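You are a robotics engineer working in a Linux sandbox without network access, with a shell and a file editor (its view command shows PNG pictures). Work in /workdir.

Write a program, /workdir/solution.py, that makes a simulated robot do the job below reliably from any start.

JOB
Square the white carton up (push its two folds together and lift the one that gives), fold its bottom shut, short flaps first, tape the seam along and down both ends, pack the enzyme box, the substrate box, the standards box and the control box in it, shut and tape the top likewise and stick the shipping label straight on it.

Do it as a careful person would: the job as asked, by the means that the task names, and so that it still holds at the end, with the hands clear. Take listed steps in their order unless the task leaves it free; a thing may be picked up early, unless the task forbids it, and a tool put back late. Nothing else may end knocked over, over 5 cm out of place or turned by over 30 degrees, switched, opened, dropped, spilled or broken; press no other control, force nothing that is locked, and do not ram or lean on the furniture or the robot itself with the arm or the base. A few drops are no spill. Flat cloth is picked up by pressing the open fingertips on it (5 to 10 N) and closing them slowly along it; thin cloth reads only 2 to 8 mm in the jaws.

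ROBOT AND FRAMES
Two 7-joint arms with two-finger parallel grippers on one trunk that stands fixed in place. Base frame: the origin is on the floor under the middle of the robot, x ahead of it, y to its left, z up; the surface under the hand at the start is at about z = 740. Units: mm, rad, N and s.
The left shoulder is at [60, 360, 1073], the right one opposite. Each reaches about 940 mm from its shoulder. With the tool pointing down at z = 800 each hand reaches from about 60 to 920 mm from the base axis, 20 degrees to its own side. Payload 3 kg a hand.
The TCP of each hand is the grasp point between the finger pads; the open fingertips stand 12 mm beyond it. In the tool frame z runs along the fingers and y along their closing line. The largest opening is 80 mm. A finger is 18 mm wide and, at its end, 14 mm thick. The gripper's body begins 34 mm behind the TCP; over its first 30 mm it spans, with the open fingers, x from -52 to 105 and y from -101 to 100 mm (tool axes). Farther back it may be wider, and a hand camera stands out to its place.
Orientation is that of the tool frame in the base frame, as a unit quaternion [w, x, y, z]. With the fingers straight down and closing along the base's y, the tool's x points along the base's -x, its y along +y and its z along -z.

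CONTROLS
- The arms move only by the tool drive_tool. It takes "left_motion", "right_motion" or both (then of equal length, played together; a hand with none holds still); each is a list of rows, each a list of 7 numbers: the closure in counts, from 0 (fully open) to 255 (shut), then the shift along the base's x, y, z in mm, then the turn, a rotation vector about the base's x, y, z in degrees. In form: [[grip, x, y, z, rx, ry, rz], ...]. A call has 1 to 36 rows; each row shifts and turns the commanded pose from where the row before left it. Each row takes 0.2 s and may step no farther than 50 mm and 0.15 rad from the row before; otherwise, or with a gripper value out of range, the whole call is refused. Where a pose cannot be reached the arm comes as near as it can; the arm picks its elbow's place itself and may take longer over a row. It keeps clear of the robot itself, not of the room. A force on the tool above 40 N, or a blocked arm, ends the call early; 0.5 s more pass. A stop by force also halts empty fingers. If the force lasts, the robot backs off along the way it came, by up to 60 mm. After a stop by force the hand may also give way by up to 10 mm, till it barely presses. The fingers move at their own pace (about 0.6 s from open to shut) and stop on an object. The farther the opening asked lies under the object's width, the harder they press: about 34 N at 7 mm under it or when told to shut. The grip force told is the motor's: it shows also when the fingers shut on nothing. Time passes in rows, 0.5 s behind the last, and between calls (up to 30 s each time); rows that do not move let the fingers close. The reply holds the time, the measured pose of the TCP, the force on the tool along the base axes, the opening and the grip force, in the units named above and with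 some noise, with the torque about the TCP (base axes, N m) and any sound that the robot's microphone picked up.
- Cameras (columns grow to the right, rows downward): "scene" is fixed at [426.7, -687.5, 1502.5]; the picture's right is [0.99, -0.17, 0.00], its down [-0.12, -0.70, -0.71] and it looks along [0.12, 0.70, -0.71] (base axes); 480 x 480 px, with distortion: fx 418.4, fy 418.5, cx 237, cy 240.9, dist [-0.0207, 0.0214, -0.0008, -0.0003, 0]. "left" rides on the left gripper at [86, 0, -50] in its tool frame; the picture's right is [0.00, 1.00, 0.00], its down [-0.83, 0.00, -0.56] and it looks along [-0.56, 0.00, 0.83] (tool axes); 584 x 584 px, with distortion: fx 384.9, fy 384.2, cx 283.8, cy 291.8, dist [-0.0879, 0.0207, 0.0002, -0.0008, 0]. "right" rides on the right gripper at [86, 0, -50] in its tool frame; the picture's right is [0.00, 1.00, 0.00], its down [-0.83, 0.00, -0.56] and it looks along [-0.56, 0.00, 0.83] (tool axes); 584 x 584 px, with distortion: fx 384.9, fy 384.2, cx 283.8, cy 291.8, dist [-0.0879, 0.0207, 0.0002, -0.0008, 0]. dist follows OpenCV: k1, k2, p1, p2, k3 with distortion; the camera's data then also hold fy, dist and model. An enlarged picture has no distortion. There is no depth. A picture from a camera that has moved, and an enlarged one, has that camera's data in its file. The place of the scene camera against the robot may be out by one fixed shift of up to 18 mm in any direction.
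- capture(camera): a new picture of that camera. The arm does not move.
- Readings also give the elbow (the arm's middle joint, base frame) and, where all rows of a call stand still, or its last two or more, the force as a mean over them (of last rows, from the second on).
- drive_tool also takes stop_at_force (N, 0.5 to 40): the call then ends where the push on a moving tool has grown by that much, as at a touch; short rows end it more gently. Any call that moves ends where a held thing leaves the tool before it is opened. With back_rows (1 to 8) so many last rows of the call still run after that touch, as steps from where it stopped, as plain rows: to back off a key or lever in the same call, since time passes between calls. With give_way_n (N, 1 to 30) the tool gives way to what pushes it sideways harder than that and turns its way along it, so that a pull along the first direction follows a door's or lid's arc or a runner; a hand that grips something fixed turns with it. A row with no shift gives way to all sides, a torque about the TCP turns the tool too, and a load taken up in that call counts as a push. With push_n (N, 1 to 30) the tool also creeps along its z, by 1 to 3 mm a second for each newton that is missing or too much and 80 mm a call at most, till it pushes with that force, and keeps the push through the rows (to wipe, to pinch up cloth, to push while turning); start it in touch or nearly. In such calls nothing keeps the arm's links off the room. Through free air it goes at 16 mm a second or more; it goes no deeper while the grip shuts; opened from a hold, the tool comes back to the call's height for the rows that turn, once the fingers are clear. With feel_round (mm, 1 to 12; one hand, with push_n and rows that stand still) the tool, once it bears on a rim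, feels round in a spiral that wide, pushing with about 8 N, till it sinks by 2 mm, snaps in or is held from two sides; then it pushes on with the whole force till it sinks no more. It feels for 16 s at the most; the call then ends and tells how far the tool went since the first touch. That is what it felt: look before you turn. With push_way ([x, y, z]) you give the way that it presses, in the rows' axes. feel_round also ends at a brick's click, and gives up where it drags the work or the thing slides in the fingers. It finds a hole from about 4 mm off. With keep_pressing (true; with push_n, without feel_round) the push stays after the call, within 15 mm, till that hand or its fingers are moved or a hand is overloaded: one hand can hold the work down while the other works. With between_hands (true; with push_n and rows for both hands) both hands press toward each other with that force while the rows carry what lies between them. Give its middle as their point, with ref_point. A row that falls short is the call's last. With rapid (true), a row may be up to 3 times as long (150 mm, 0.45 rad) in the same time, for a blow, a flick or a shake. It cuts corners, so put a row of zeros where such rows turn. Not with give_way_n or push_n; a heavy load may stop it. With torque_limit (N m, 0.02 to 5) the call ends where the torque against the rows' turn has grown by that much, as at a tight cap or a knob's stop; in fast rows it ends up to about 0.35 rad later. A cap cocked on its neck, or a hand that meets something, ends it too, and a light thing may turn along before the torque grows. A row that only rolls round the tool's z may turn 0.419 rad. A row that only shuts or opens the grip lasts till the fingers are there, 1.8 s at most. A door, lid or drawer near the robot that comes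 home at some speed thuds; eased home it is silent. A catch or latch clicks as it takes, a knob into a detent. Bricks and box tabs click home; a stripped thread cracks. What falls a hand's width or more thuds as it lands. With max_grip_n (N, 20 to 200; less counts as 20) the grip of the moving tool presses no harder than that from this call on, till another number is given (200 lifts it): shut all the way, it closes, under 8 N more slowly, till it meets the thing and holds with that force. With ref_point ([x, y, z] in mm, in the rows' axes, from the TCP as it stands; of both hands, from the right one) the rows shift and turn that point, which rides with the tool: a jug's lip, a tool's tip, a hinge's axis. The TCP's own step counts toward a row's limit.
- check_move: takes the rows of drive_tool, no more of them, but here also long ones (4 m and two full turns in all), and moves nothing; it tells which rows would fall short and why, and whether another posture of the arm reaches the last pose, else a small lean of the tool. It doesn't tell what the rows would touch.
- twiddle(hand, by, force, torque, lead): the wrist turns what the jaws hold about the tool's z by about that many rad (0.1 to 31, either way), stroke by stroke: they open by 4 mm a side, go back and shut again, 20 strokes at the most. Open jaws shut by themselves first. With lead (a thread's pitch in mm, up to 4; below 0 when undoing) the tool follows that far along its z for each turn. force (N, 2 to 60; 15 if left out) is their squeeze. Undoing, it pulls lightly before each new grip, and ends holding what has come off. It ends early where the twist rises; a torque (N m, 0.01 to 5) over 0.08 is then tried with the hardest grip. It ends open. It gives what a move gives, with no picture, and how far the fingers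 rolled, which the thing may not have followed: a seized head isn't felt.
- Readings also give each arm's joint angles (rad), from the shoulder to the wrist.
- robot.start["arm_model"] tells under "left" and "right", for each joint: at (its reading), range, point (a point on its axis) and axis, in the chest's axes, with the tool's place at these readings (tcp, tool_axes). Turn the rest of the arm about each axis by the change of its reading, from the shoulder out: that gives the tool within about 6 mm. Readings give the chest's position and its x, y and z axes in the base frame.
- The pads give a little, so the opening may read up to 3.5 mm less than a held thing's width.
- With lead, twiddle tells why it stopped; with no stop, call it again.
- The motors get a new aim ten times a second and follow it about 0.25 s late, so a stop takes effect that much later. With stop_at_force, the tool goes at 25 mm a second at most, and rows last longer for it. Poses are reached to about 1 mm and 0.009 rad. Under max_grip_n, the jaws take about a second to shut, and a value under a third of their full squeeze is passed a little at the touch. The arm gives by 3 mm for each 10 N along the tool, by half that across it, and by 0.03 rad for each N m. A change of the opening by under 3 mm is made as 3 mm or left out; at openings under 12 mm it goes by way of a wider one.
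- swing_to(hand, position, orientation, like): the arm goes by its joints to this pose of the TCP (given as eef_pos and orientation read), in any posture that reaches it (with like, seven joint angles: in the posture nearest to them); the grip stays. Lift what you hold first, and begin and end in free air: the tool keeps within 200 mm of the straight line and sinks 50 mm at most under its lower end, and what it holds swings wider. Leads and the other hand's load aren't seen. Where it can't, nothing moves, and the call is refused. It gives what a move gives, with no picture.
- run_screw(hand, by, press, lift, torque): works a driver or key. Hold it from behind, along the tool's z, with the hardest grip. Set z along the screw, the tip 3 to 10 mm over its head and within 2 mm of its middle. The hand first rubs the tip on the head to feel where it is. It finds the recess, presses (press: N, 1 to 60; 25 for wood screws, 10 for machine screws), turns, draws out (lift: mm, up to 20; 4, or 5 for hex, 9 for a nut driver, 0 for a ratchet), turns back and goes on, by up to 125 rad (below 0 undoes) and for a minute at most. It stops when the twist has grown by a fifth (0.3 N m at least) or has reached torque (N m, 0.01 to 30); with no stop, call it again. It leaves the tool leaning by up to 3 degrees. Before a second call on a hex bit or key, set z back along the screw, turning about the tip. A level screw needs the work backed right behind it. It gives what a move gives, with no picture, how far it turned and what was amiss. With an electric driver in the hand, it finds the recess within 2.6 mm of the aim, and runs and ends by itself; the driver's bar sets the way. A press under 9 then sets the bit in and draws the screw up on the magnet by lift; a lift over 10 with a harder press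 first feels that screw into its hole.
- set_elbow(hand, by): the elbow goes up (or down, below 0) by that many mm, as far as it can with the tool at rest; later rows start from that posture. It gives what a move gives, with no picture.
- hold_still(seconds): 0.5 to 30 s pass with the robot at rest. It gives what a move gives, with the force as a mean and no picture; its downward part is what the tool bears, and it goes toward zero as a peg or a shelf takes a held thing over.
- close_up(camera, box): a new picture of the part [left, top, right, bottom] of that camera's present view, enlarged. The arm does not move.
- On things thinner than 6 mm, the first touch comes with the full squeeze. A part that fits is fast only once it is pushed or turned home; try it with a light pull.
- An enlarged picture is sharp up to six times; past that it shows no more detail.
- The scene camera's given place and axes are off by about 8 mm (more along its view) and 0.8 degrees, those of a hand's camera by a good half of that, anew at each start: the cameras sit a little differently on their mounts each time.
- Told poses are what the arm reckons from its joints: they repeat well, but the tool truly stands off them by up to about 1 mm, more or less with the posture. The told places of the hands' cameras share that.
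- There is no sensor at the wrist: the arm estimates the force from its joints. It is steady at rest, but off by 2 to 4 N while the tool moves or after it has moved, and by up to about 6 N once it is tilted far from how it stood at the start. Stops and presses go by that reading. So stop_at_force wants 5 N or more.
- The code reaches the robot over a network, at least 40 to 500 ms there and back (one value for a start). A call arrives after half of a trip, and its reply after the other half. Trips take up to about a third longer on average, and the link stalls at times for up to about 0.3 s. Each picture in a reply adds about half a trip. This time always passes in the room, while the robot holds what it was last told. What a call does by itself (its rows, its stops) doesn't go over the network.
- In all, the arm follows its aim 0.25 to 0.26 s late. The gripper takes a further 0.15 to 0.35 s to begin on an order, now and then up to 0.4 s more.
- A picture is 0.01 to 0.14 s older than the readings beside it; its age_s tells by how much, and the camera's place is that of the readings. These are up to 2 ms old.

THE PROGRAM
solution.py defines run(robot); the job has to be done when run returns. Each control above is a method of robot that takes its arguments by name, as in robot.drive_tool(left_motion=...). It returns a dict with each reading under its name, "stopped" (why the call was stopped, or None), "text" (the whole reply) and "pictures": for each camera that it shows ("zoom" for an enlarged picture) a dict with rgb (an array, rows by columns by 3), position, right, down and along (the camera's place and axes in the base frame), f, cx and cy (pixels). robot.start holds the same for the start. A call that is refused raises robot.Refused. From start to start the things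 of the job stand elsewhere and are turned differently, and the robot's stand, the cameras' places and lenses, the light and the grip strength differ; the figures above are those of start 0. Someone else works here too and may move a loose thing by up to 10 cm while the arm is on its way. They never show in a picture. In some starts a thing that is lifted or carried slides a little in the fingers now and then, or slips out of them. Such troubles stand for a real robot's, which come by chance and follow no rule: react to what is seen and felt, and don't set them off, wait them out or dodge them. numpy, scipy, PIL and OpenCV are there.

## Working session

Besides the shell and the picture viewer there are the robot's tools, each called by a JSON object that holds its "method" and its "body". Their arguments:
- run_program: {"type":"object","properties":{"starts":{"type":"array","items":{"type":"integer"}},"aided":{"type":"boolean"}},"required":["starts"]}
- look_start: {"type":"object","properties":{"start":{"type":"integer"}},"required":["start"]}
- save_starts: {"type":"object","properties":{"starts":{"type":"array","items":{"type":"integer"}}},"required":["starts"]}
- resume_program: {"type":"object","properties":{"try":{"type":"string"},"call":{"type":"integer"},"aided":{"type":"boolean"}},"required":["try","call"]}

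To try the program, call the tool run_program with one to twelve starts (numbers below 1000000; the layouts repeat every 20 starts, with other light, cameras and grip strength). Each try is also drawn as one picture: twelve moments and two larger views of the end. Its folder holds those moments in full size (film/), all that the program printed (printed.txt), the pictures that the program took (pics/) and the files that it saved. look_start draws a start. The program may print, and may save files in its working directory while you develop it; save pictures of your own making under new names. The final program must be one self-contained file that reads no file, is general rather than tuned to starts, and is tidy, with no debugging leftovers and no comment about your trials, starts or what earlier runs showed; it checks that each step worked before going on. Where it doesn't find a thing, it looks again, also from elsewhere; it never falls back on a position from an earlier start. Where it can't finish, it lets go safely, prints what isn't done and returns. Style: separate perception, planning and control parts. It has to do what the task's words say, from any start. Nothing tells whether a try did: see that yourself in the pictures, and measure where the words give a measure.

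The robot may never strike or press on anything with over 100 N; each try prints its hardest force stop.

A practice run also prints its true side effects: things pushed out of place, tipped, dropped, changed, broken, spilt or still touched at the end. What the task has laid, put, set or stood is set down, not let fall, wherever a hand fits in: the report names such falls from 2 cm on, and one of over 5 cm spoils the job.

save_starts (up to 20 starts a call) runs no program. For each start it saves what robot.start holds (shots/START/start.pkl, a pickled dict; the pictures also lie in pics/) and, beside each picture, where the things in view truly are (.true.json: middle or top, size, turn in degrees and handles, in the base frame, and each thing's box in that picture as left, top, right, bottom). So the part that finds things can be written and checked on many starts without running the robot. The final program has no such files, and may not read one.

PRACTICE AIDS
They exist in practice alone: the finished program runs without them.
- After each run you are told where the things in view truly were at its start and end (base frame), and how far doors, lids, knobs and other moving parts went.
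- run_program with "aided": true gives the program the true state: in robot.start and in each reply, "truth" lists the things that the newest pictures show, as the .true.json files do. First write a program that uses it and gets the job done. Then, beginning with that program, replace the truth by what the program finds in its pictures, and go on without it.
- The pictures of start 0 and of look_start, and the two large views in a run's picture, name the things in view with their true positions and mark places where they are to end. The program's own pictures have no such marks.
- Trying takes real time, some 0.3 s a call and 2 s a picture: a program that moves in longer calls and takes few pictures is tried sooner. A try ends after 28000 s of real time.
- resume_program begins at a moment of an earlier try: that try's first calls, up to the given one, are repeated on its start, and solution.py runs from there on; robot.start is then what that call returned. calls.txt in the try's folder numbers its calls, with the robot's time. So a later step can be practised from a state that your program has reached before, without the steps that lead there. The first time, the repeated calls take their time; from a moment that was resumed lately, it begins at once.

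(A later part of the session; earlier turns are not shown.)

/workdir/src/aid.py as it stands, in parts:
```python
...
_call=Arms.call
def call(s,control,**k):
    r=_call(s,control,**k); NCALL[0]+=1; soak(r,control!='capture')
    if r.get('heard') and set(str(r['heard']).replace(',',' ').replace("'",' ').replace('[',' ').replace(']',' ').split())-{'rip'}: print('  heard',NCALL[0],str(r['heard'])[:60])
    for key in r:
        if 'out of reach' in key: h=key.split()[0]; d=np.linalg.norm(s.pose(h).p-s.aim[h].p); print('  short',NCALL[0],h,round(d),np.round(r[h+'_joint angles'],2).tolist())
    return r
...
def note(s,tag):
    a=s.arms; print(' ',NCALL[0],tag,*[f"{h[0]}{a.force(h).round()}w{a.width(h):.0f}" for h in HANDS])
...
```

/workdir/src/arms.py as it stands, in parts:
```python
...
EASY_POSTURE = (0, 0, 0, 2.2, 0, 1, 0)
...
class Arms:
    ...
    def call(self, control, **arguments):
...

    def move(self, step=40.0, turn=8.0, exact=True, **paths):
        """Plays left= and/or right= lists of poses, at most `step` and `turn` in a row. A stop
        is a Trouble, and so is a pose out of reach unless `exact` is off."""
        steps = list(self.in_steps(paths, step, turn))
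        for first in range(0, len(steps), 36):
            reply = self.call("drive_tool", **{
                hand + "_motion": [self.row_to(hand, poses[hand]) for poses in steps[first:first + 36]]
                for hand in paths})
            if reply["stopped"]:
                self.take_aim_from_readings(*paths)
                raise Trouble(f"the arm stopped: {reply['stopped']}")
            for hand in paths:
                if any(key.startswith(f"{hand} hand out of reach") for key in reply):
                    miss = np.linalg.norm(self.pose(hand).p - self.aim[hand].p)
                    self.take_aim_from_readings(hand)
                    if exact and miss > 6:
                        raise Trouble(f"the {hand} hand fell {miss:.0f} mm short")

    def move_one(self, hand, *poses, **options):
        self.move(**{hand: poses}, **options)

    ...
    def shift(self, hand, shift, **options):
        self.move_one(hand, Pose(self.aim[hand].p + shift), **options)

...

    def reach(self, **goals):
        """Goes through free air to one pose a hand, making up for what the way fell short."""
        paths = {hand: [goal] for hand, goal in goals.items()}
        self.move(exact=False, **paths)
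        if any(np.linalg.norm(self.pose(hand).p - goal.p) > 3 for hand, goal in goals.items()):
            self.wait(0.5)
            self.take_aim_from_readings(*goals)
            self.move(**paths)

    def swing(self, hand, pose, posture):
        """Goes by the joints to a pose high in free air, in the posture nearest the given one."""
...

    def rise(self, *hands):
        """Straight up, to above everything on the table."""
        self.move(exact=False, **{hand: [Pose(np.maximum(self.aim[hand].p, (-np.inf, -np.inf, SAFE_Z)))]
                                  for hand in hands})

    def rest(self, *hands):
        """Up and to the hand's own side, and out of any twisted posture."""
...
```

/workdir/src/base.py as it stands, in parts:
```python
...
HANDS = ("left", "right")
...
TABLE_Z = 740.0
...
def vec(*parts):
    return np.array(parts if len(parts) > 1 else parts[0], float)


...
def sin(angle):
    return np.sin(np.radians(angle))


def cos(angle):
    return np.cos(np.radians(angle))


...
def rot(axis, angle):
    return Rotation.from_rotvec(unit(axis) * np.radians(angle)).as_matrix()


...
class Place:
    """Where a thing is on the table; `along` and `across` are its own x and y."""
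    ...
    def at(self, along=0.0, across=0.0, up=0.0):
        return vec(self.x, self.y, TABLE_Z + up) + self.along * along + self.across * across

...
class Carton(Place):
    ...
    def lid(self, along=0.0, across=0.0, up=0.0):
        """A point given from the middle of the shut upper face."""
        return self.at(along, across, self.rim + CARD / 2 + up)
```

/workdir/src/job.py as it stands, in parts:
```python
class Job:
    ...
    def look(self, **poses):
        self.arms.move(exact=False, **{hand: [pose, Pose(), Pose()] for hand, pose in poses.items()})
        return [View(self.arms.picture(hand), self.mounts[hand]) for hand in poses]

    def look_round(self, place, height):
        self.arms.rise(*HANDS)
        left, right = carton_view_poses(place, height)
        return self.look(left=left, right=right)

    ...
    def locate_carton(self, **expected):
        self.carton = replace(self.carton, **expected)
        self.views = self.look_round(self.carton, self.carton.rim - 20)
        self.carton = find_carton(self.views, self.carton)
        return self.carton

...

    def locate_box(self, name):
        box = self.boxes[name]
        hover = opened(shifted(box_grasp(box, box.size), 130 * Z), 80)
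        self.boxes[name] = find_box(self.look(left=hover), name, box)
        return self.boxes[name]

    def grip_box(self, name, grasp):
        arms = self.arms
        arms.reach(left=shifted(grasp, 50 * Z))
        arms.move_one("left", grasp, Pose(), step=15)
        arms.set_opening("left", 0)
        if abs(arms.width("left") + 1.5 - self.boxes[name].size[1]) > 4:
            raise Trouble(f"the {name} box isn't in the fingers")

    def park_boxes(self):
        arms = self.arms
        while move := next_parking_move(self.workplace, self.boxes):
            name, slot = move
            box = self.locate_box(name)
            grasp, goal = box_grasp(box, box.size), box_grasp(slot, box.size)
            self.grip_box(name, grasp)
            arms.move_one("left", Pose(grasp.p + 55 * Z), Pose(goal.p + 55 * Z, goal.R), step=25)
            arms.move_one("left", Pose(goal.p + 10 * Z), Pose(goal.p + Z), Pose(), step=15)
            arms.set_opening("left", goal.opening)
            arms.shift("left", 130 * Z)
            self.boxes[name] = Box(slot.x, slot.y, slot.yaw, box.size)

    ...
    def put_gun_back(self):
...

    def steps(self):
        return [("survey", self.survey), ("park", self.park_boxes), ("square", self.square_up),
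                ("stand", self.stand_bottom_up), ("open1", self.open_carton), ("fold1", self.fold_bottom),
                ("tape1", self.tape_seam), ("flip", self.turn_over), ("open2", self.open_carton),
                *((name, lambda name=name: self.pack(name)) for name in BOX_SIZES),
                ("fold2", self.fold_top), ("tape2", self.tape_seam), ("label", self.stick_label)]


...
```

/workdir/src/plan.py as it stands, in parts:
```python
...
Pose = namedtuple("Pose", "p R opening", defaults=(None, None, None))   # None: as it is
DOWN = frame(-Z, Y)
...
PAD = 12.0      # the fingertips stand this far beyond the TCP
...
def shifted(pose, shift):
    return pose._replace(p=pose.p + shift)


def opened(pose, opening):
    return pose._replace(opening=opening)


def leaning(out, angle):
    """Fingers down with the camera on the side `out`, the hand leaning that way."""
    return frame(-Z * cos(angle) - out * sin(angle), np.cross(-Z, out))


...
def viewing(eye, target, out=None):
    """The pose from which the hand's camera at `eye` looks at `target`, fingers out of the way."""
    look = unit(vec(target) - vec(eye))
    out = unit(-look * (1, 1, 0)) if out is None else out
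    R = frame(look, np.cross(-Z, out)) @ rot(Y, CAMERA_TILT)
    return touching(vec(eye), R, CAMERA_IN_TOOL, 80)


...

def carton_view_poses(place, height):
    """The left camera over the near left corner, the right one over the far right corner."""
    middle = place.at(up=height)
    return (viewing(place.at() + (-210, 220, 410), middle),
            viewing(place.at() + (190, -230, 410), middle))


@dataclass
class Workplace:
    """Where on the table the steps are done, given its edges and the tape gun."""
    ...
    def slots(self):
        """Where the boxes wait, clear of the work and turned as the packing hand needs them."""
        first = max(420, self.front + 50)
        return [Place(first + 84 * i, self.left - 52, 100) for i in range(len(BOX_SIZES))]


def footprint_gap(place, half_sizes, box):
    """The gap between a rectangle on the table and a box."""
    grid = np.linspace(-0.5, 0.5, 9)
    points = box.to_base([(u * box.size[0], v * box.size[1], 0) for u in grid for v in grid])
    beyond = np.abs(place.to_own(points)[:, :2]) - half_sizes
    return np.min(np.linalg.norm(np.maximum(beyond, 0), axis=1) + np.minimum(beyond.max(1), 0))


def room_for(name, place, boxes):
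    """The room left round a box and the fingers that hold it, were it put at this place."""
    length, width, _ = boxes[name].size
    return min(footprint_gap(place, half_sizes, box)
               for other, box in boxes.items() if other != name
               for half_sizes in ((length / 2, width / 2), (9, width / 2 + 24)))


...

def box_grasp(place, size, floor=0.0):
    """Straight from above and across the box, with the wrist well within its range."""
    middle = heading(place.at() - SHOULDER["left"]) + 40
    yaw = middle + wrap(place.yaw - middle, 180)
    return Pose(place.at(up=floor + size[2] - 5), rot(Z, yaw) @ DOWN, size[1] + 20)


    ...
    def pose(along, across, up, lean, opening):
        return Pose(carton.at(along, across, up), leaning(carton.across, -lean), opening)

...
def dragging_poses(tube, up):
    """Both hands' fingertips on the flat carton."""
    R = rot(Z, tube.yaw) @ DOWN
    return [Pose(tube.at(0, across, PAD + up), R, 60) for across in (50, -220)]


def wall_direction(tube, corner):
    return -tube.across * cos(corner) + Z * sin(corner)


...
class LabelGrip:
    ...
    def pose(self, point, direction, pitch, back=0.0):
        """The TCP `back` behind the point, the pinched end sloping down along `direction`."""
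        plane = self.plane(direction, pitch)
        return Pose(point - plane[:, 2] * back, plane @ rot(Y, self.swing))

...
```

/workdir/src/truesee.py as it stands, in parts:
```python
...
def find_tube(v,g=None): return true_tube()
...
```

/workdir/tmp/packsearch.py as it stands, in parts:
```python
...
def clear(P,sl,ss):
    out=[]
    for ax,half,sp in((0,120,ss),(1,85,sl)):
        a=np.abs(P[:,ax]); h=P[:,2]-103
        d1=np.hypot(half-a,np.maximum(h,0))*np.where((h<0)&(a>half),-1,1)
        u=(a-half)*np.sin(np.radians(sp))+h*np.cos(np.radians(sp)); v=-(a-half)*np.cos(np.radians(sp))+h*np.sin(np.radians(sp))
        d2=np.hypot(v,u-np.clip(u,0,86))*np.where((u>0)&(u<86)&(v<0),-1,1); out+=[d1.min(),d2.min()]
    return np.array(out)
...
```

```bash
cd /workdir
python3 - <<'EOF'
s=open('src/plan.py').read()
s=s.replace("first = max(420, self.front + 50)","first = max(380, self.front + 50)")
s=s.replace('''def box_grasp(place, size, floor=0.0):''','''def forward_pull(workplace, tube, boxes, name):
    """How a box has to be slid before the hand fits between it and what stands at the back of
    the table; None if it needn't be."""
    box = boxes[name]
    ahead = np.abs(vec(cos(box.yaw), sin(box.yaw)))
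    limit = workplace.front + 495
    if box.y < workplace.left - 230:
        limit = min(limit, max(workplace.front + 425, box.x + ahead @ box.size[:2] / 2 + 55))
    excess = box.x + ahead @ (18, 101) - limit
    if excess <= 0:
        return None

    def room(pull):
        moved = replace(box, x=box.x + pull[0], y=box.y + pull[1])
        flat = Place(*tube.at(0, -85)[:2], tube.yaw)
        return min(25 - abs(pull[1]) / 100, room_for(name, moved, boxes),
                   footprint_gap(flat, (136, 205), moved))

    return max((vec(-1, aside, 0) * (excess + 6) for aside in np.linspace(-1, 1, 5)), key=room)


def box_grasp(place, size, floor=0.0):''')
open('src/plan.py','w').write(s)
s=open('src/job.py').read()
s=s.replace('''    def park_boxes(self):''','''    def slide_box(self, name, pull):
        arms, box = self.arms, self.boxes[name]
        on_top = Pose(box.at(up=box.size[2] + PAD), DOWN, 0)
        arms.reach(left=shifted(on_top, 115 * Z))
        arms.move_one("left", shifted(on_top, 10 * Z), step=25)
        arms.move_one("left", shifted(on_top, -2 * Z), Pose(), shifted(on_top, pull - 2 * Z), step=3)
        self.note("slid")
        arms.shift("left", 115 * Z)
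        self.boxes[name] = replace(box, x=box.x + pull[0], y=box.y + pull[1])

    def park_boxes(self):''')
s=s.replace('''            box = self.locate_box(name)
            grasp, goal''','''            box = self.locate_box(name)
            pull = forward_pull(self.workplace, self.tube, self.boxes, name)
            if pull is not None:
                self.slide_box(name, pull)
                box = self.locate_box(name)
            grasp, goal''')
open('src/job.py','w').write(s)
EOF
./b true
```

```text
(no output)
```

{"method": "run_program", "body": {"starts": [7], "aided": true}}

```text
start 7: the program ran to its end; ended at 57 s after 33 calls; force stops 0; side effects: none; picture: runs/049_start7/film.png
truly, at the start (base frame, mm): white carton middle [389.0, 288.0, 742.0], turned -55.0 degrees; enzyme box middle [615.0, 343.0, 758.0], turned 159.0 degrees; white carton inside top [352.0, 263.0, 828.0], turned -55.0 degrees; substrate box middle [471.0, 537.0, 759.0], turned -115.0 degrees; standards box middle [368.0, 502.0, 757.0], turned -23.0 degrees; control box middle [667.0, 467.0, 756.0], turned -80.0 degrees; shipping label middle [435.0, -408.0, 815.0], turned -112.0 degrees; white carton back bottom flap middle [410.0, 95.0, 752.0], turned to 0.0 degrees (shut 90.0, open 0.0); white carton back wall middle [487.0, 150.0, 752.0], turned to 178.0 degrees (shut 90.0, open 0.0); blue tape gun middle [482.0, -205.0, 769.0], turned 6.0 degrees; white carton left top flap middle [442.0, 369.0, 749.0], turned to 0.0 degrees (shut 90.0, open 0.0); white carton back top flap middle [563.0, 204.0, 752.0], turned to 0.0 degrees (shut 90.0, open 0.0); white carton left wall middle [369.0, 317.0, 749.0], turned to 2.0 degrees (shut 90.0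, open 0.0); white carton front top flap middle [465.0, 342.0, 742.0], turned to 0.0 degrees (shut 90.0, open 0.0); leaflet middle [809.0, 53.0, 873.0], turned -91.0 degrees; white carton front bottom flap middle [312.0, 234.0, 742.0], turned to 0.0 degrees (shut 90.0, open 0.0)
truly, at the end (base frame, mm): white carton middle [389.0, 288.0, 742.0], turned -55.0 degrees; enzyme box middle [615.0, 343.0, 758.0], turned 159.0 degrees; white carton inside top [352.0, 263.0, 828.0], turned -55.0 degrees; substrate box middle [463.0, 598.0, 759.0], turned -80.0 degrees; standards box middle [303.0, 452.0, 757.0], turned -26.0 degrees; control box middle [667.0, 467.0, 756.0], turned -80.0 degrees; shipping label middle [435.0, -408.0, 815.0], turned -112.0 degrees; white carton left top flap middle [442.0, 369.0, 749.0], turned to 0.0 degrees (shut 90.0, open 0.0); white carton left wall middle [369.0, 317.0, 749.0], turned to 2.0 degrees (shut 90.0, open 0.0); white carton front top flap middle [465.0, 342.0, 742.0], turned to 0.0 degrees (shut 90.0, open 0.0); white carton left bottom flap middle [295.0, 265.0, 749.0], turned to 0.0 degrees (shut 90.0, open 0.0); white carton front bottom flap middle [312.0, 234.0, 742.0], turned to 0.0 degrees (shut 90.0, open 0.0); label feeder middle [459.0, -418.0, 777.0], turned -112.0 degrees; white carton back top flap middle [563.0, 204.0, 752.0], turned to 0.0 degrees (shut 90.0, open 0.0); white carton back wall middle [487.0, 150.0, 752.0], turned to 178.0 degrees (shut 90.0, open 0.0); blue tape gun middle [482.0, -205.0, 769.0], turned 6.0 degrees
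truly, parts that move: white carton back bottom flap turns from 90 (shut) to 0 (open) degrees: 0 at the start, 0 to 0 on the way, 0 at the end; white carton back wall turns from 90 (shut) to 0 (open) degrees: 178 at the start, 178 to 178 on the way, 178 at the end; white carton left top flap turns from 90 (shut) to 0 (open) degrees: 0 at the start, 0 to 0 on the way, 0 at the end; white carton back top flap turns from 90 (shut) to 0 (open) degrees: 0 at the start, 0 to 0 on the way, 0 at the end; white carton left wall turns from 90 (shut) to 0 (open) degrees: 2 at the start, 2 to 2 on the way, 2 at the end; white carton front top flap turns from 90 (shut) to 0 (open) degrees: 0 at the start, 0 to 0 on the way, 0 at the end; white carton front bottom flap turns from 90 (shut) to 0 (open) degrees: 0 at the start, 0 to 0 on the way, 0 at the end; white carton right top flap turns from 90 (shut) to 0 (open) degrees: -0 at the start, -0 to -0 on the way, -0 at the end
survey 1 1.3
park 16 26.1
TROUBLE 30 the standards box isn't in the fingers
  30  l[-0. -0. -0.]w0 r[ 1. -0.  0.]w80
```

```bash
cd /workdir && N=5 ./v 5 330; tail -17 runs/049*/calls.txt | tr '\n' ';'; python3 -c "
import pickle
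for r in('048_start7','049_start7'):
  L=pickle.load(open(f'runs/{r}/log.pkl','rb'))['log']
  for l in L[4:]: print(l['calls'],l['truth'].get('standards box',{}).get('centre'),l['poses']['left'][0])
"
```

```text
17 29.2 s drive_tool;18 29.7 s capture;19 31.4 s drive_tool;20 33.3 s drive_tool;21 35.6 s drive_tool;22 38.3 s drive_tool;23 40.2 s drive_tool;24 41.9 s drive_tool;25 43.7 s drive_tool;26 48.3 s drive_tool;27 48.8 s capture;28 50.5 s drive_tool;29 52.5 s drive_tool;30 54.9 s drive_tool;31 55.4 s capture;32 56.1 s capture;33 56.8 s capture;{'left': 18} [368.0, 502.0, 757.0] [470.2 536.5 902.8]
{'left': 27} [368.0, 502.0, 757.0] [366.9 501.9 898.7]
{'left': 36} [419.0, 597.0, 757.0] [665.7 466.2 897.6]
{'left': 18} [368.0, 502.0, 757.0] [470.2 536.6 902.5]
{'left': 27} [368.0, 502.0, 757.0] [367.5 501.9 898.8]
```

View /workdir/tmp/m1.jpg

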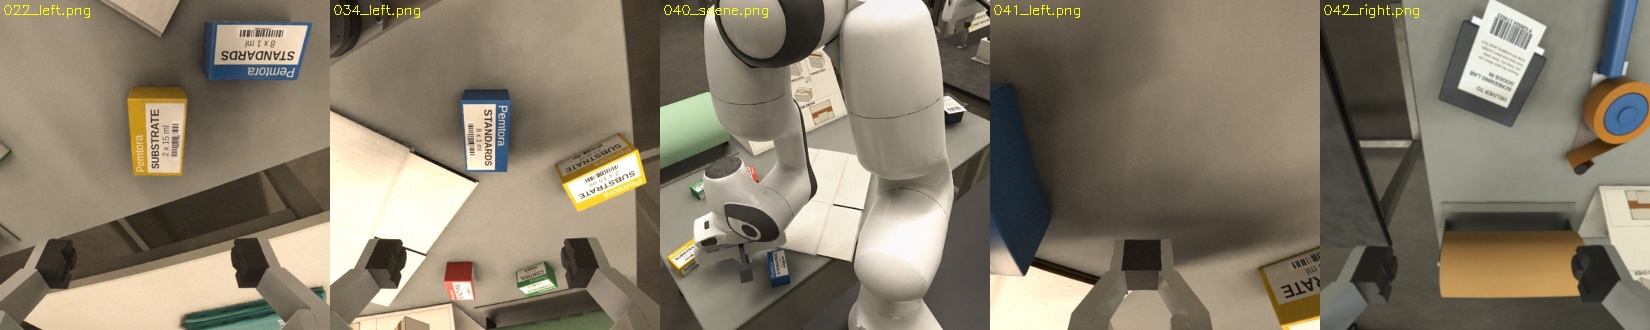

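```bash
cd /workdir && python3 - <<'EOF'
s=open('src/arms.py').read()
s=s.replace("def move(self, step=40.0, turn=8.0, exact=True, **paths):","def move(self, step=40.0, turn=8.0, exact=True, gentle=False, **paths):")
s=s.replace('''is a Trouble, and so is a pose out of reach unless `exact` is off."""
''','''is a Trouble, and so are a pose out of reach, if `exact`, and a touch, if `gentle`."""
        guard = {"stop_at_force": 10} if gentle else {}
''')
s=s.replace('''self.call("drive_tool", **{''','''self.call("drive_tool", **guard, **{''')
open('src/arms.py','w').write(s)
s=open('src/job.py').read()
s=s.replace('''arms.move_one("left", grasp, Pose(), step=15)''','''arms.move_one("left", grasp, gentle=True)''')
s=s.replace('''    def steps(self):''','''    def let_go(self):
        """Sets down what the hands hold and takes them clear."""
        self.arms.rise(*HANDS)
        if self.gun_rest:
            self.put_gun_back()
        self.arms.rest(*HANDS)

    def steps(self):''')
open('src/job.py','w').write(s)
s=open('src/aid.py').read()
s=s.replace('''            f()
''','''            for k in range(3):
                try: f(); break
                except Trouble as t:
                    if k==2 or 'in the fingers' not in str(t): raise
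                    print('AGAIN',NCALL[0],t); j.let_go()
''')
open('src/aid.py','w').write(s)
EOF
./b true
```

```text
(no output)
```

{"method": "run_program", "body": {"starts": [7], "aided": true}}

```text
start 7: the program ran to its end; ended at 148 s after 70 calls; force stops 0; side effects: kit carton back is still touched; kit carton left is still touched; picture: runs/050_start7/film.png
truly, at the start (base frame, mm): white carton middle [389.0, 288.0, 742.0], turned -55.0 degrees; enzyme box middle [615.0, 343.0, 758.0], turned 159.0 degrees; white carton inside top [352.0, 263.0, 828.0], turned -55.0 degrees; substrate box middle [471.0, 537.0, 759.0], turned -115.0 degrees; standards box middle [368.0, 502.0, 757.0], turned -23.0 degrees; control box middle [667.0, 467.0, 756.0], turned -80.0 degrees; shipping label middle [435.0, -408.0, 815.0], turned -112.0 degrees; white carton back bottom flap middle [410.0, 95.0, 752.0], turned to 0.0 degrees (shut 90.0, open 0.0); white carton back wall middle [487.0, 150.0, 752.0], turned to 178.0 degrees (shut 90.0, open 0.0); blue tape gun middle [482.0, -205.0, 769.0], turned 6.0 degrees; white carton left top flap middle [442.0, 369.0, 749.0], turned to 0.0 degrees (shut 90.0, open 0.0); white carton back top flap middle [563.0, 204.0, 752.0], turned to 0.0 degrees (shut 90.0, open 0.0); white carton left wall middle [369.0, 317.0, 749.0], turned to 2.0 degrees (shut 90.0, open 0.0); white carton front top flap middle [465.0, 342.0, 742.0], turned to 0.0 degrees (shut 90.0, open 0.0); leaflet middle [809.0, 53.0, 873.0], turned -91.0 degrees; white carton front bottom flap middle [312.0, 234.0, 742.0], turned to 0.0 degrees (shut 90.0, open 0.0)
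truly, at the end (base frame, mm): white carton middle [429.0, 285.0, 742.0], turned -66.0 degrees; enzyme box middle [547.0, 597.0, 758.0], turned -79.0 degrees; white carton inside top [389.0, 267.0, 828.0], turned -66.0 degrees; substrate box middle [464.0, 599.0, 759.0], turned -80.0 degrees; standards box middle [380.0, 597.0, 757.0], turned 100.0 degrees; control box middle [632.0, 598.0, 756.0], turned -80.0 degrees; shipping label middle [435.0, -408.0, 815.0], turned -112.0 degrees; white carton left wall middle [415.0, 317.0, 749.0], turned to 2.0 degrees (shut 90.0, open 0.0); white carton back wall middle [499.0, 130.0, 751.0], turned to 178.0 degrees (shut 90.0, open 0.0); white carton left bottom flap middle [333.0, 280.0, 749.0], turned to 0.0 degrees (shut 90.0, open 0.0); white carton left top flap middle [497.0, 354.0, 749.0], turned to 0.0 degrees (shut 90.0, open 0.0); white carton back bottom flap middle [413.0, 92.0, 751.0], turned to 0.0 degrees (shut 90.0, open 0.0); white carton front bottom flap middle [344.0, 247.0, 742.0], turned to 0.1 degrees (shut 90.0, open 0.0); white carton back top flap middle [585.0, 169.0, 751.0], turned to 0.0 degrees (shut 90.0, open 0.0); white carton front top flap middle [515.0, 324.0, 742.0], turned to 0.1 degrees (shut 90.0, open 0.0); blue tape gun middle [482.0, -205.0, 769.0], turned 6.0 degrees
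truly, parts that move: white carton back bottom flap turns from 90 (shut) to 0 (open) degrees: 0 at the start, 0 to 0 on the way, 0 at the end; white carton back wall turns from 90 (shut) to 0 (open) degrees: 178 at the start, 178 to 178 on the way, 178 at the end; white carton left top flap turns from 90 (shut) to 0 (open) degrees: 0 at the start, 0 to 0 on the way, 0 at the end; white carton back top flap turns from 90 (shut) to 0 (open) degrees: 0 at the start, 0 to 0 on the way, 0 at the end; white carton left wall turns from 90 (shut) to 0 (open) degrees: 2 at the start, 2 to 2 on the way, 2 at the end; white carton front top flap turns from 90 (shut) to 0 (open) degrees: 0 at the start, 0 to 0.1 on the way, 0.1 at the end; white carton front bottom flap turns from 90 (shut) to 0 (open) degrees: 0 at the start, 0 to 0.1 on the way, 0.1 at the end; white carton right top flap turns from 90 (shut) to 0 (open) degrees: -0 at the start, -0 to -0 on the way, -0 at the end
survey 1 1.3
park 16 26.1
  39 slid l[4. 2. 4.]w0 r[0. 1. 0.]w80
square 59 126.1
  63 saw 389.0 288.0 35.0 2.0
  66 drag l[-4.  1. 10.]w60 r[-1. -0.  9.]w60
  short 67 left 117 [-1.21, -1.73, 1.9, 2.71, 1.95, 1.58, -0.38]
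TROUBLE 67 the left hand fell 117 mm short
  67  l[-2.  1.  7.]w60 r[-2.  4.  9.]w60
```

```bash
cd /workdir && python3 - <<'EOF'
s=open('src/plan.py').read()
a=s.index("def carton_view_poses"); b=s.index("@dataclass\nclass Workplace")
s=s[:a]+'''def carton_view_poses(middle):
    """The left camera over the far left corner, the right one over the near right corner."""
    x, y = max(middle[0], 500), middle[1]
    return (viewing((x + 180, y + 240, TABLE_Z + 410), middle),
            viewing((x - 200, y - 220, TABLE_Z + 410), middle))


'''+s[b:]
s=s.replace("tube.at(0, across, PAD + up)","tube.at(35, across, PAD + up)")
open('src/plan.py','w').write(s)
s=open('src/job.py').read()
a=s.index("    def look_round"); b=s.index("        self.carton = find_carton")
s=s[:a]+'''    def look_round(self, middle):
        self.arms.rise(*HANDS)
        left, right = carton_view_poses(middle)
        self.views = self.look(left=left, right=right)
        self.arms.untwist()
        return self.views

    def locate_tube(self, **expected):
        tube = replace(self.tube, **expected)
        self.tube = find_tube(self.look_round(tube.at() + 85 * wall_direction(tube, tube.corner)), tube)
        return self.tube

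    def locate_carton(self, **expected):
        self.carton = replace(self.carton, **expected)
        self.look_round(self.carton.lid(up=-20))
'''+s[b:]
open('src/job.py','w').write(s)
s=open('src/arms.py').read()
s=s.replace('''    def rise(self''','''    def untwist(self):
        """Brings an elbow that has wandered aside up again. The hands have to be high."""
        for hand in HANDS:
            joints = self.readings[hand + "_joint angles"]
            if abs(joints[2]) > 1.3 or joints[1] < -0.8:
                self.swing(hand, self.pose(hand), EASY_POSTURE)

    def rise(self''')
open('src/arms.py','w').write(s)
s=open('src/aid.py').read()
s=s.replace('''    r=_call(s,control,**k);''','''    if control=='swing_to': print('  swing',NCALL[0]+1,k['hand'],np.round(s.readings[k['hand']+'_joint angles'],1).tolist())
    r=_call(s,control,**k);''')
open('src/aid.py','w').write(s)
EOF
./b true from 050 square
```

```text
resume 050_start7 59
```

{"method": "resume_program", "body": {"try": "050_start7", "call": 59, "aided": true}}

```text
start 7: the program ran to its end; ended at 153 s after 12 calls; force stops 0; side effects: none; picture: runs/051_start7/film.png
truly, at the start (base frame, mm): white carton middle [389.0, 288.0, 742.0], turned -55.0 degrees; enzyme box middle [615.0, 343.0, 758.0], turned 159.0 degrees; white carton inside top [352.0, 263.0, 828.0], turned -55.0 degrees; substrate box middle [471.0, 537.0, 759.0], turned -115.0 degrees; standards box middle [368.0, 502.0, 757.0], turned -23.0 degrees; control box middle [667.0, 467.0, 756.0], turned -80.0 degrees; shipping label middle [435.0, -408.0, 815.0], turned -112.0 degrees; white carton back bottom flap middle [410.0, 95.0, 752.0], turned to 0.0 degrees (shut 90.0, open 0.0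); white carton back wall middle [487.0, 150.0, 752.0], turned to 178.0 degrees (shut 90.0, open 0.0); blue tape gun middle [482.0, -205.0, 769.0], turned 6.0 degrees; white carton left top flap middle [442.0, 369.0, 749.0], turned to 0.0 degrees (shut 90.0, open 0.0); white carton back top flap middle [563.0, 204.0, 752.0], turned to 0.0 degrees (shut 90.0, open 0.0); white carton left wall middle [369.0, 317.0, 749.0], turned to 2.0 degrees (shut 90.0, open 0.0); white carton front top flap middle [465.0, 342.0, 742.0], turned to 0.0 degrees (shut 90.0, open 0.0); leaflet middle [809.0, 53.0, 873.0], turned -91.0 degrees; white carton front bottom flap middle [312.0, 234.0, 742.0], turned to 0.0 degrees (shut 90.0, open 0.0)
truly, at the end (base frame, mm): white carton middle [389.0, 288.0, 742.0], turned -55.0 degrees; enzyme box middle [547.0, 597.0, 758.0], turned -79.0 degrees; white carton inside top [352.0, 263.0, 828.0], turned -55.0 degrees; substrate box middle [464.0, 599.0, 759.0], turned -80.0 degrees; standards box middle [380.0, 597.0, 757.0], turned 100.0 degrees; control box middle [632.0, 598.0, 756.0], turned -80.0 degrees; shipping label middle [435.0, -408.0, 815.0], turned -112.0 degrees; white carton left top flap middle [442.0, 369.0, 749.0], turned to 0.0 degrees (shut 90.0, open 0.0); white carton right bottom flap middle [434.0, 69.0, 745.0], turned to -0.0 degrees (shut 90.0, open 0.0); white carton front top flap middle [465.0, 342.0, 742.0], turned to 0.0 degrees (shut 90.0, open 0.0); blue tape gun middle [482.0, -205.0, 769.0], turned 6.0 degrees; white carton back bottom flap middle [410.0, 95.0, 752.0], turned to 0.0 degrees (shut 90.0, open 0.0); white carton right wall middle [507.0, 121.0, 745.0], turned to 2.0 degrees (shut 90.0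, open 0.0); white carton back wall middle [487.0, 150.0, 752.0], turned to 178.0 degrees (shut 90.0, open 0.0); white carton left wall middle [369.0, 317.0, 749.0], turned to 2.0 degrees (shut 90.0, open 0.0); white carton right top flap middle [581.0, 173.0, 745.0], turned to -0.0 degrees (shut 90.0, open 0.0)
truly, parts that move: white carton back bottom flap turns from 90 (shut) to 0 (open) degrees: 0 at the start, 0 to 0 on the way, 0 at the end; white carton back wall turns from 90 (shut) to 0 (open) degrees: 178 at the start, 178 to 178 on the way, 178 at the end; white carton left top flap turns from 90 (shut) to 0 (open) degrees: 0 at the start, 0 to 0 on the way, 0 at the end; white carton back top flap turns from 90 (shut) to 0 (open) degrees: 0 at the start, 0 to 0 on the way, 0 at the end; white carton left wall turns from 90 (shut) to 0 (open) degrees: 2 at the start, 2 to 2 on the way, 2 at the end; white carton front top flap turns from 90 (shut) to 0 (open) degrees: 0 at the start, 0 to 0 on the way, 0 at the end; white carton front bottom flap turns from 90 (shut) to 0 (open) degrees: 0 at the start, 0 to 0 on the way, 0 at the end; white carton left bottom flap turns from 90 (shut) to 0 (open) degrees: 0 at the start, 0 to 0 on the way, 0 at the end
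square 60 127.7
  short 62 left 78 [-2.36, -1.72, 0.93, 1.85, 1.49, 2.28, 2.08]
  swing 65 left [-2.4, -1.7, 0.9, 1.8, 1.5, 2.3, 2.1]
  65 saw 389.0 288.0 35.0 2.0
  short 66 left 157 [-1.6, 1.72, 1.89, 2.43, -1.41, 1.92, -3.65]
  short 68 left 155 [-1.6, 1.72, 1.89, 2.44, -1.41, 1.92, -3.64]
TROUBLE 68 the left hand fell 155 mm short
  68  l[-0.  1. -0.]w60 r[ 1.  1. -1.]w60
```

```bash
cd /workdir && python3 - <<'EOF'
s=open('src/plan.py').read()
a=s.index("def carton_view_poses"); b=s.index("@dataclass\nclass Workplace")
s=s[:a]+'''def carton_view_poses(middle):
    """The left camera over the left side, the right one over the far right corner."""
    x, y = max(middle[0], 520), middle[1]
    return (viewing((x - 80, y + 270, TABLE_Z + 410), middle),
            viewing((x + 170, y - 240, TABLE_Z + 410), middle))


'''+s[b:]
open('src/plan.py','w').write(s)
s=open('src/arms.py').read()
s=s.replace('''    def reach(self, **goals):''','''    def travel(self, **goals):
        """Goes through free air towards one pose a hand. A wide turn leads through the wrist's
        middle position, since the shorter way round may be barred by its stops."""
        paths = {hand: [goal, Pose(), Pose()] for hand, goal in goals.items()}
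        if any(np.trace(goal.R @ self.aim[hand].R.T) < 0 for hand, goal in goals.items()):
            for hand, goal in goals.items():
                paths[hand].insert(0, Pose((self.aim[hand].p + goal.p) / 2, DOWN))
        self.move(exact=False, **paths)

    def reach(self, **goals):''')
s=s.replace('''        """Goes through free air to one pose a hand, making up for what the way fell short."""
        paths = {hand: [goal] for hand, goal in goals.items()}
        self.move(exact=False, **paths)
''','''        """Travels, and makes up for what the way fell short."""
        self.travel(**goals)
''').replace('''            self.move(**paths)

    def swing''','''            self.move(**{hand: [goal] for hand, goal in goals.items()})

    def swing''')
open('src/arms.py','w').write(s)
s=open('src/job.py').read()
s=s.replace('''self.arms.move(exact=False, **{hand: [pose, Pose(), Pose()] for hand, pose in poses.items()})''','self.arms.travel(**poses)')
s=s.replace('''    def locate_box(self, name):
        box = self.boxes[name]
        hover = opened(shifted(box_grasp(box, box.size), 130 * Z), 80)
''','''    def locate_box(self, name, R=None):
        box = self.boxes[name]
        hover = Pose(box.at(up=165), box_grasp(box, box.size).R if R is None else R, 80)
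''')
s=s.replace('''        box = self.locate_box(name)
        grasp = packing_grasp''','''        box = self.locate_box(name, leaning(rot(Z, 15) @ Y, -10))
        grasp = packing_grasp''')
open('src/job.py','w').write(s)
EOF
./b true from 050 square
```

```text
resume 050_start7 59
```

{"method": "resume_program", "body": {"try": "050_start7", "call": 59, "aided": true}}

```text
start 7: the program ran to its end; ended at 187 s after 21 calls; force stops 1, the hardest at 43 N; side effects: kit carton right is still touched; kit carton left is still touched; picture: runs/052_start7/film.png
truly, at the start (base frame, mm): white carton middle [389.0, 288.0, 742.0], turned -55.0 degrees; enzyme box middle [615.0, 343.0, 758.0], turned 159.0 degrees; white carton inside top [352.0, 263.0, 828.0], turned -55.0 degrees; substrate box middle [471.0, 537.0, 759.0], turned -115.0 degrees; standards box middle [368.0, 502.0, 757.0], turned -23.0 degrees; control box middle [667.0, 467.0, 756.0], turned -80.0 degrees; shipping label middle [435.0, -408.0, 815.0], turned -112.0 degrees; white carton back bottom flap middle [410.0, 95.0, 752.0], turned to 0.0 degrees (shut 90.0, open 0.0); white carton back wall middle [487.0, 150.0, 752.0], turned to 178.0 degrees (shut 90.0, open 0.0); blue tape gun middle [482.0, -205.0, 769.0], turned 6.0 degrees; white carton left top flap middle [442.0, 369.0, 749.0], turned to 0.0 degrees (shut 90.0, open 0.0); white carton back top flap middle [563.0, 204.0, 752.0], turned to 0.0 degrees (shut 90.0, open 0.0); white carton left wall middle [369.0, 317.0, 749.0], turned to 2.0 degrees (shut 90.0, open 0.0); white carton front top flap middle [465.0, 342.0, 742.0], turned to 0.0 degrees (shut 90.0, open 0.0); leaflet middle [809.0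, 53.0, 873.0], turned -91.0 degrees; white carton front bottom flap middle [312.0, 234.0, 742.0], turned to 0.0 degrees (shut 90.0, open 0.0)
truly, at the end (base frame, mm): white carton middle [521.0, 257.0, 774.0], turned -90.0 degrees; enzyme box middle [547.0, 597.0, 758.0], turned -79.0 degrees; substrate box middle [464.0, 599.0, 759.0], turned -80.0 degrees; standards box middle [380.0, 597.0, 757.0], turned 100.0 degrees; control box middle [632.0, 598.0, 756.0], turned -80.0 degrees; shipping label middle [435.0, -408.0, 815.0], turned -112.0 degrees; white carton back wall middle [523.0, 95.0, 827.0], turned to 178.0 degrees (shut 90.0, open 0.0); white carton left wall middle [521.0, 293.0, 772.0], turned to 2.0 degrees (shut 90.0, open 0.0); white carton left top flap middle [611.0, 294.0, 773.0], turned to 0.0 degrees (shut 90.0, open 0.0); white carton left bottom flap middle [431.0, 291.0, 770.0], turned to 0.0 degrees (shut 90.0, open 0.0); white carton back bottom flap middle [429.0, 94.0, 826.0], turned to 0.0 degrees (shut 90.0, open 0.0); white carton back top flap middle [616.0, 97.0, 829.0], turned to 0.0 degrees (shut 90.0, open 0.0); white carton front top flap middle [615.0, 258.0, 776.0], turned to 0.1 degrees (shut 90.0, open 0.0); white carton front bottom flap middle [428.0, 256.0, 772.0], turned to 0.1 degrees (shut 90.0, open 0.0); blue tape gun middle [482.0, -205.0, 769.0], turned 6.0 degrees; leaflet middle [809.0, 53.0, 873.0], turned -91.0 degrees
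truly, parts that move: white carton back bottom flap turns from 90 (shut) to 0 (open) degrees: 0 at the start, 0 to 0 on the way, 0 at the end; white carton back wall turns from 90 (shut) to 0 (open) degrees: 178 at the start, 178 to 178 on the way, 178 at the end; white carton left top flap turns from 90 (shut) to 0 (open) degrees: 0 at the start, 0 to 0 on the way, 0 at the end; white carton back top flap turns from 90 (shut) to 0 (open) degrees: 0 at the start, 0 to 0 on the way, 0 at the end; white carton left wall turns from 90 (shut) to 0 (open) degrees: 2 at the start, 2 to 2 on the way, 2 at the end; white carton front top flap turns from 90 (shut) to 0 (open) degrees: 0 at the start, 0 to 0.1 on the way, 0.1 at the end; white carton front bottom flap turns from 90 (shut) to 0 (open) degrees: 0 at the start, 0 to 0.1 on the way, 0.1 at the end; white carton left bottom flap turns from 90 (shut) to 0 (open) degrees: 0 at the start, 0 to 0 on the way, 0 at the end
square 60 127.7
  64 saw 389.0 288.0 35.0 2.0
  67 drag l[-3.  1. 14.]w60 r[-2. -2. 11.]w60
  73 saw 520.0 246.0 0.0 2.0
TROUBLE 77 the arm stopped: stopped in row 21 (right hand): the force on the tool passed its limit at 43 N (the readings are from after the stop); the commanded pose is now the measured one
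  77  l[-0. 13. -3.]w50 r[  1. -12.   2.]w80
```

```bash
cd /workdir && N=3 ./v 3 450; for r in 009 010 011 012; do echo == $r; R=$r ./p | head -14 | cut -c1-150; done; cat dev/e3.py | head -30
```

```text
== 009
press t=34.8  carton [582.0, 90.0, 742.0] -93.0 0 lw=2 FL [ 0.6 -0.3  1.7] FR [-0.3 -0.2  2.8]
[577.9  30.1 763. ]
drag t=36.3  carton [572.0, 119.0, 742.0] -91.0 0 lw=2 FL [ 0.5 -0.2  1.8] FR [-0.3 -3.9  4.2]
 t=45.7  carton [572.0, 121.0, 742.0] -91.0 0 lw=2 FL [ 0.1  5.1 -0.4] FR [-0.4 -7.8  0.4]
8 t=47.0  carton [572.0, 121.0, 747.0] -91.0 2 lw=2 FL [ 0.1  5.4 -1. ] FR [-1.5 -5.5 -1.8]
14 t=48.3  carton [572.0, 122.0, 752.0] -91.0 5 lw=2 FL [ 0.1  6.3 -0.9] FR [ 0.3 -8.9 -1.2]
20 t=49.6  carton [572.0, 123.0, 757.0] -91.0 7 lw=2 FL [-0.3  8.3 -0.3] FR [  0.1 -10.6  -0.6]
30 t=51.3  carton [572.0, 127.0, 765.0] -91.0 11 lw=2 FL [ 0.8 14.1 -0.1] FR [  0.  -17.9   1.6]
45 t=53.6  carton [572.0, 113.0, 744.0] -91.0 1 lw=48 FL [-0.9  3.   0.1] FR [ 0.  -4.2  0.8]
60 t=55.9  carton [572.0, 111.0, 749.0] -91.0 3 lw=66 FL [ 0.6  1.1 -2.8] FR [ 0.2 -3.8 -0.1]
88 t=59.6  carton [573.0, 113.0, 742.0] -91.0 0 lw=89 FL [ 0.5 -3.1 -0.3] FR [ 1.  -3.2  8.2]
press t=60.5  carton [573.0, 113.0, 742.0] -91.0 0 lw=89 FL [ 0.4 -2.8 -0.4] FR [ 0.2 -3.1 11.1]
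left off t=64.7  carton [573.0, 113.0, 742.0] -91.0 0 lw=89 FL [-0.5  0.3 -0.3] FR [-0.4 -2.3 11.6]
100 t=68.2  carton [573.0, 113.0, 742.0] -91.0 0 lw=101 FL [-1.2  0.6 -0.1] FR [ 2.6 -0.4 11.9]
== 010
lift  gun slip [ 1.6 -0.4  6.7] h [59.6 -0.2  8.5] roller [ 805.2 -384.8  827.7] F [-0.5 -0.5 -3.9] T [-0.12, 0.29, 0.09] 22.0 33.2 []
 t=42.2  carton [582.0, 90.0, 742.0] -93.0 0 lw=2 FL [-2.7 -1.6 14.5] FR [-0.9  0.  -4.8]
up  gun slip [ 1.1 -0.9  6.4] h [59.6  0.3  7.7] roller [699.6 -80.8 782. ] F [-0.9  0.7 -3.7] T [-0.22, 0.07, 0.17] 22.0 34.0 []
 t=49.4  
   l p[585.2 149.9 763.6] d[ 1.1 -0.   6.6] F[-2.9 -2.5 15.5] T[0.13, 0.25, -0.09] w79.5 q[-0.28, 0.71, 0.57, 2.17, -0.05, 0.3, -1.41] 
   r p[669.3 -84.5 958.9] d[-0.9 -1.5  0.9] F[-0.9  0.7 -3.7] T[-0.22, 0.07, 0.17] w22.0 q[-0.05, 0.65, 0.21, 1.83, 1.58, 1.4, 0.31]
2  gun slip [ 1.8 -0.6  6.1] h [60.2  0.2  8.2] roller [698.9 -80.7 768.3] F [-1.2  0.6 -1.4] T [-0.41, 0.08, 0.05] 22.0 33.9 []
0  gun slip [ 1.  -0.3  6.3] h [59.5  0.5  8.4] roller [698.4 -80.9 766.9] F [-1.   0.2 -2.1] T [-0.32, 0.01, 0.08] 22.0 34.3 []
-1  gun slip [ 1.6 -0.4  6.2] h [60.   0.4  8.3] roller [698.7 -80.8 766.4] F [-1.2 -0.1 -2.9] T [-0.31, -0.03, 0.0] 22.0 33.6 []
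-2  gun slip [ 1.2 -0.6  6.4] h [59.7  0.3  8.4] roller [698.7 -81.4 764.8] F [-1.2  0.7 -3.2] T [-0.27, -0.02, 0.08] 22.0 34.2 []
-3  gun slip [ 1.8 -0.6  6.2] h [60.2  0.2  8.2] roller [698.9 -81.2 764.3] F [-1.2  0.3 -2.8] T [-0.18, -0.05, 0.07] 22.0 34.2 []
10  gun slip [ 1.9 -0.2  6.1] h [60.3  0.5  8.1] roller [688.4 -80.9 764.1] F [-0.7 -0.1 -4. ] T [-0.08, 0.07, -0.03] 22.0 34.1 []
30  gun slip [ 1.6 -0.3  6.4] h [60.   0.4  7.4] roller [669.4 -81.2 764.4] F [ 1.1  0.4 -3.3] T [-0.13, 0.12, 0.12] 22.0 33.8 []
60  gun slip [ 1.6 -0.7  6.4] h [60.1  0.   7.4] roller [638.8 -81.2 764.5] F [-1.7 -0.4 -3.3] T [-0.03, 0.05, -0.03] 22.0 33.8 []
== 011
lift  gun slip [ 1.6 -0.4  6.7] h [59.6 -0.2  8.5] roller [ 805.2 -384.8  827.7] F [-0.5 -0.5 -3.9] T [-0.12, 0.29, 0.09] 22.0 33.2 []
 t=42.0  carton [581.0, 90.0, 742.0] -93.0 0 lw=2 FL [-1.9 -1.   8.6] FR [-1.   0.  -4.3]
up  gun slip [ 1.5 -0.2  6. ] h [60.4  0.   7.9] roller [640.9 -60.7 781.4] F [-1.6  0.1 -3.6] T [-0.04, 0.11, 0.16] 22.0 33.9 []
-4  gun slip [ 0.8 -0.8  6.1] h [59.7 -0.4  8.1] roller [641.5 -60.9 764.2] F [-1.1  0.3  1.9] T [-0.41, 0.02, 0.05] 22.0 34.1 []
-6  gun slip [ 0.9 -0.6  6.9] h [59.8  0.   7.9] roller [641.8 -60.9 764.1] F [-1.7  0.1  6.7] T [-0.49, -0.01, 0.04] 22.0 33.9 []
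-8  gun slip [ 1.2 -0.8  6.7] h [60.2  0.1  8.6] roller [642.4 -60.6 763.9] F [-2.2 -0.3 11.4] T [-0.57, -0.11, 0.03] 22.0 34.3 []
10  gun slip [ 1.3 -0.8  6.8] h [59.9 -0.1  7.6] roller [635.3 -60.7 763.9] F [-0.2  0.6  7.2] T [-0.25, -0.44, -0.03] 22.0 34.5 []
30  gun slip [ 1.1 -1.   6.6] h [59.8  0.2  7.7] roller [616.1 -60.1 764.2] F [0.8 0.  8.1] T [-0.12, -0.52, 0.02] 22.0 34.0 []
60  gun slip [ 1.  -0.8  6.1] h [59.7  0.4  8.2] roller [585.9 -59.6 764.2] F [1.5 0.6 9.3] T [-0.15, -0.52, 0.05] 22.0 34.0 []
100  gun slip [ 1.2 -0.8  6.4] h [59.9  0.3  8.3] roller [546.1 -60.1 764. ] F [-0.3  0.3 10.9] T [-0.16, -0.55, -0.1] 22.0 33.8 []
['right_elbow: [251.1, -333.8, 1336.0]', "right joints allow a turn about the tool's z of: [1.92, -3.665]", 'chest position: [-0.4, -0.0, 1073.0]', 'c
up  gun slip [ 1.9 -0.   7. ] h [59.8 -0.2  7.9] roller [540.9 -60.7 774. ] F [-0.7 -0.9 -3.3] T [-0.3, 0.11, 0.02] 22.0 34.4 []
up  gun slip [ 1.6 -0.4  6.4] h [59.5 -0.6  8.2] roller [540.2 -61.5 789.4] F [-0.9  0.5 -5.1] T [0.05, -0.01, -0.04] 22.0 33.7 []
up  gun slip [ 1.8 -0.5  6.9] h [60.3  0.6  7.7] roller [540.3 -61.  804.3] F [-3.  -0.4 -4.7] T [0.01, 0.12, -0.3] 22.0 33.9 []
== 012
drag t=37.6  carton [578.0, 117.0, 742.0] -94.0 0 lw=2 FL [0.5 0.7 0.2] FR [-0.6 -0.2 -0.8]
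press t=57.0  carton [579.0, 112.0, 742.0] -94.0 0 fbf=1 lw=90 FL [ 0.9 -1.2 -0.7] FR [-1.5 -2.5  7.9]
over t=65.9  carton [580.0, 120.0, 742.0] -94.0 0 fbf=1 lw=135 FL [-1.6 -0.3  0. ] FR [ 1.  -3.1  2.9]
 t=86.5  carton [580.0, 120.0, 742.0] -94.0 0 fbf=1 lw=135 FL [-1.4 -0.1  0.3] FR [ 0.6 -2.3  3. ]
rel t=94.2  carton [579.0, 115.0, 742.0] -94.0 0 fbf=1 lw=90 FL [ 0.   0.5 -1.3] FR [-0.7  0.  -0.8]
 t=101.1  
   l p[605.3 499.3 991.5] d[ 0.6  0.4 -0.3] F[ 0.1 -1.3  0.8] T[0.19, 0.21, -0.19] w49.8 q[-0.88, 0.17, 0.65, 2.11, -0.13, 0.9, -0.16] 
   r p[388.5 129.6 915.1] d[-1.   0.2  0.1] F[-0.8  1.9  1.5] T[0.0, -0.03, -0.06] w40.0 q[1.08, 0.42, 0.14, 2.36, -2.28, 1.37, 1.27]
pinch t=105.2  carton [586.0, 114.0, 742.0] -92.0 0 fbf=1 lw=90 FL [-0.9 -1.6  0.8] FR [-0.4  1.9  1.2]
30 t=108.1  carton [513.0, 122.0, 804.0] -92.0 27 bbf=-3 fbf=1 ftf=2 lw=89 FL [-2.  -1.6  0.2] FR [1.1 0.2 0. ]
60 t=110.8  carton [514.0, 126.0, 834.0] -92.0 47 bbf=-9 fbf=1 ftf=7 lw=85 FL [-1.3 -0.7  0.8] FR [-0.4  0.4  6. ]
90 t=113.6  carton [512.0, 138.0, 905.0] -94.0 101 bbf=11 btf=5 ftf=-1 lw=82 FL [-1.4  0.5 -0.6] FR [-0.5  0.8 12.2]
yaw t=119.5  carton [548.0, 137.0, 876.0] -178.0 91 bbf=2 btf=-17 ftf=4 lw=87 rw=87 FL [ 0.1  0.1 -1.7] FR [ 6.   0.  18.3]
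 t=119.5  
def run(robot):
    b=Bot(robot); b.cap('scene'); c,u,v=axes(b)
    R=frame(-Z,u); p=c-u*60+Z*26
    b.path(right=[(p+Z*60,R,80),(p+Z*6,R)]); b.go('right',p-Z*3,step=2); b.cs('press'); print(b.cmd['right'][0])
    b.go('right',A(570,60,b.cmd['right'][0][2]),DOWN,step=10,ang=.03); b.cs('drag'); b.by('right',Z*80)
    c,u,v=axes(b)
    RL=lean(u,0)
    def tip(p,R,z=6): return p-R@A(-9,0,z),R,50
    def fork(p,t,z): R=rot(v,t)@frame(-Z,u); return p-R@A(0,-40,z),R,80
    D=lambda th:-u*np.cos(np.radians(th))+Z*np.sin(np.radians(th))
    b.path(left=[tip(c+u*135+Z*120,RL)],right=[fork(c-u*305+Z*80,12,12)])
    b.path(left=[tip(c+u*128+Z*8,RL)],right=[fork(c-u*300+Z*5,12,12)],step=15)
    b.path(left=[tip(c+u*119+Z*8,RL)],right=[fork(c-u*294+Z*5,12,12)],step=5)
    b.path(right=[fork(c-u*285+Z*5,12,12)],step=2); b.cs()
    for th in (8,14,20,30,45,60):
        k=np.clip((th-30)/50,0,1)
        RL=lean(u,40*k)
        b.path(left=[tip(c+u*(119+4*k)+Z*8+D(th)*25*k,RL)],right=[fork(c-u*(116+min(7,th/6))+Z*3+D(th)*170,12,7)],step=6,ang=.05); b.cs(th)
    def top(th,t=6): R=rot(v,t)@frame(-Z,u); return c-u*123+Z*3+D(th)*170+u*79+Z*3.5-R@A(0,40,12),R,80
    b.path(left=[tip(c+u*123+Z*8+D(th)*25,lean(u,40)) for th in (70,80,88)],right=[top(th) for th in (70,80,88)],step=6,ang=.05); b.cs(88)
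    off=-Z*3
    b.by('right',off); b.cs('press')
    b.path(left=[(b.cmd['left'][0]+u*20+Z*50,None),(b.cmd['left'][0]+u*200+Z*220,DOWN)],step=20); b.cs('left off')
    th0=88
    for T in (120,130,140,145):
        for th in (100,T,th0-10):
            b.path(right=[(top(x)[0]+off,None) for x in np.linspace(th0,th,15)[1:]]); th0=th; b.cs(th)
            if th==T: break
        b.path(right=[(top(x)[0]+off,None) for x in np.linspace(T,90,15)[1:]]); b.cs(90)
        if T==120: th0=90; continue
```

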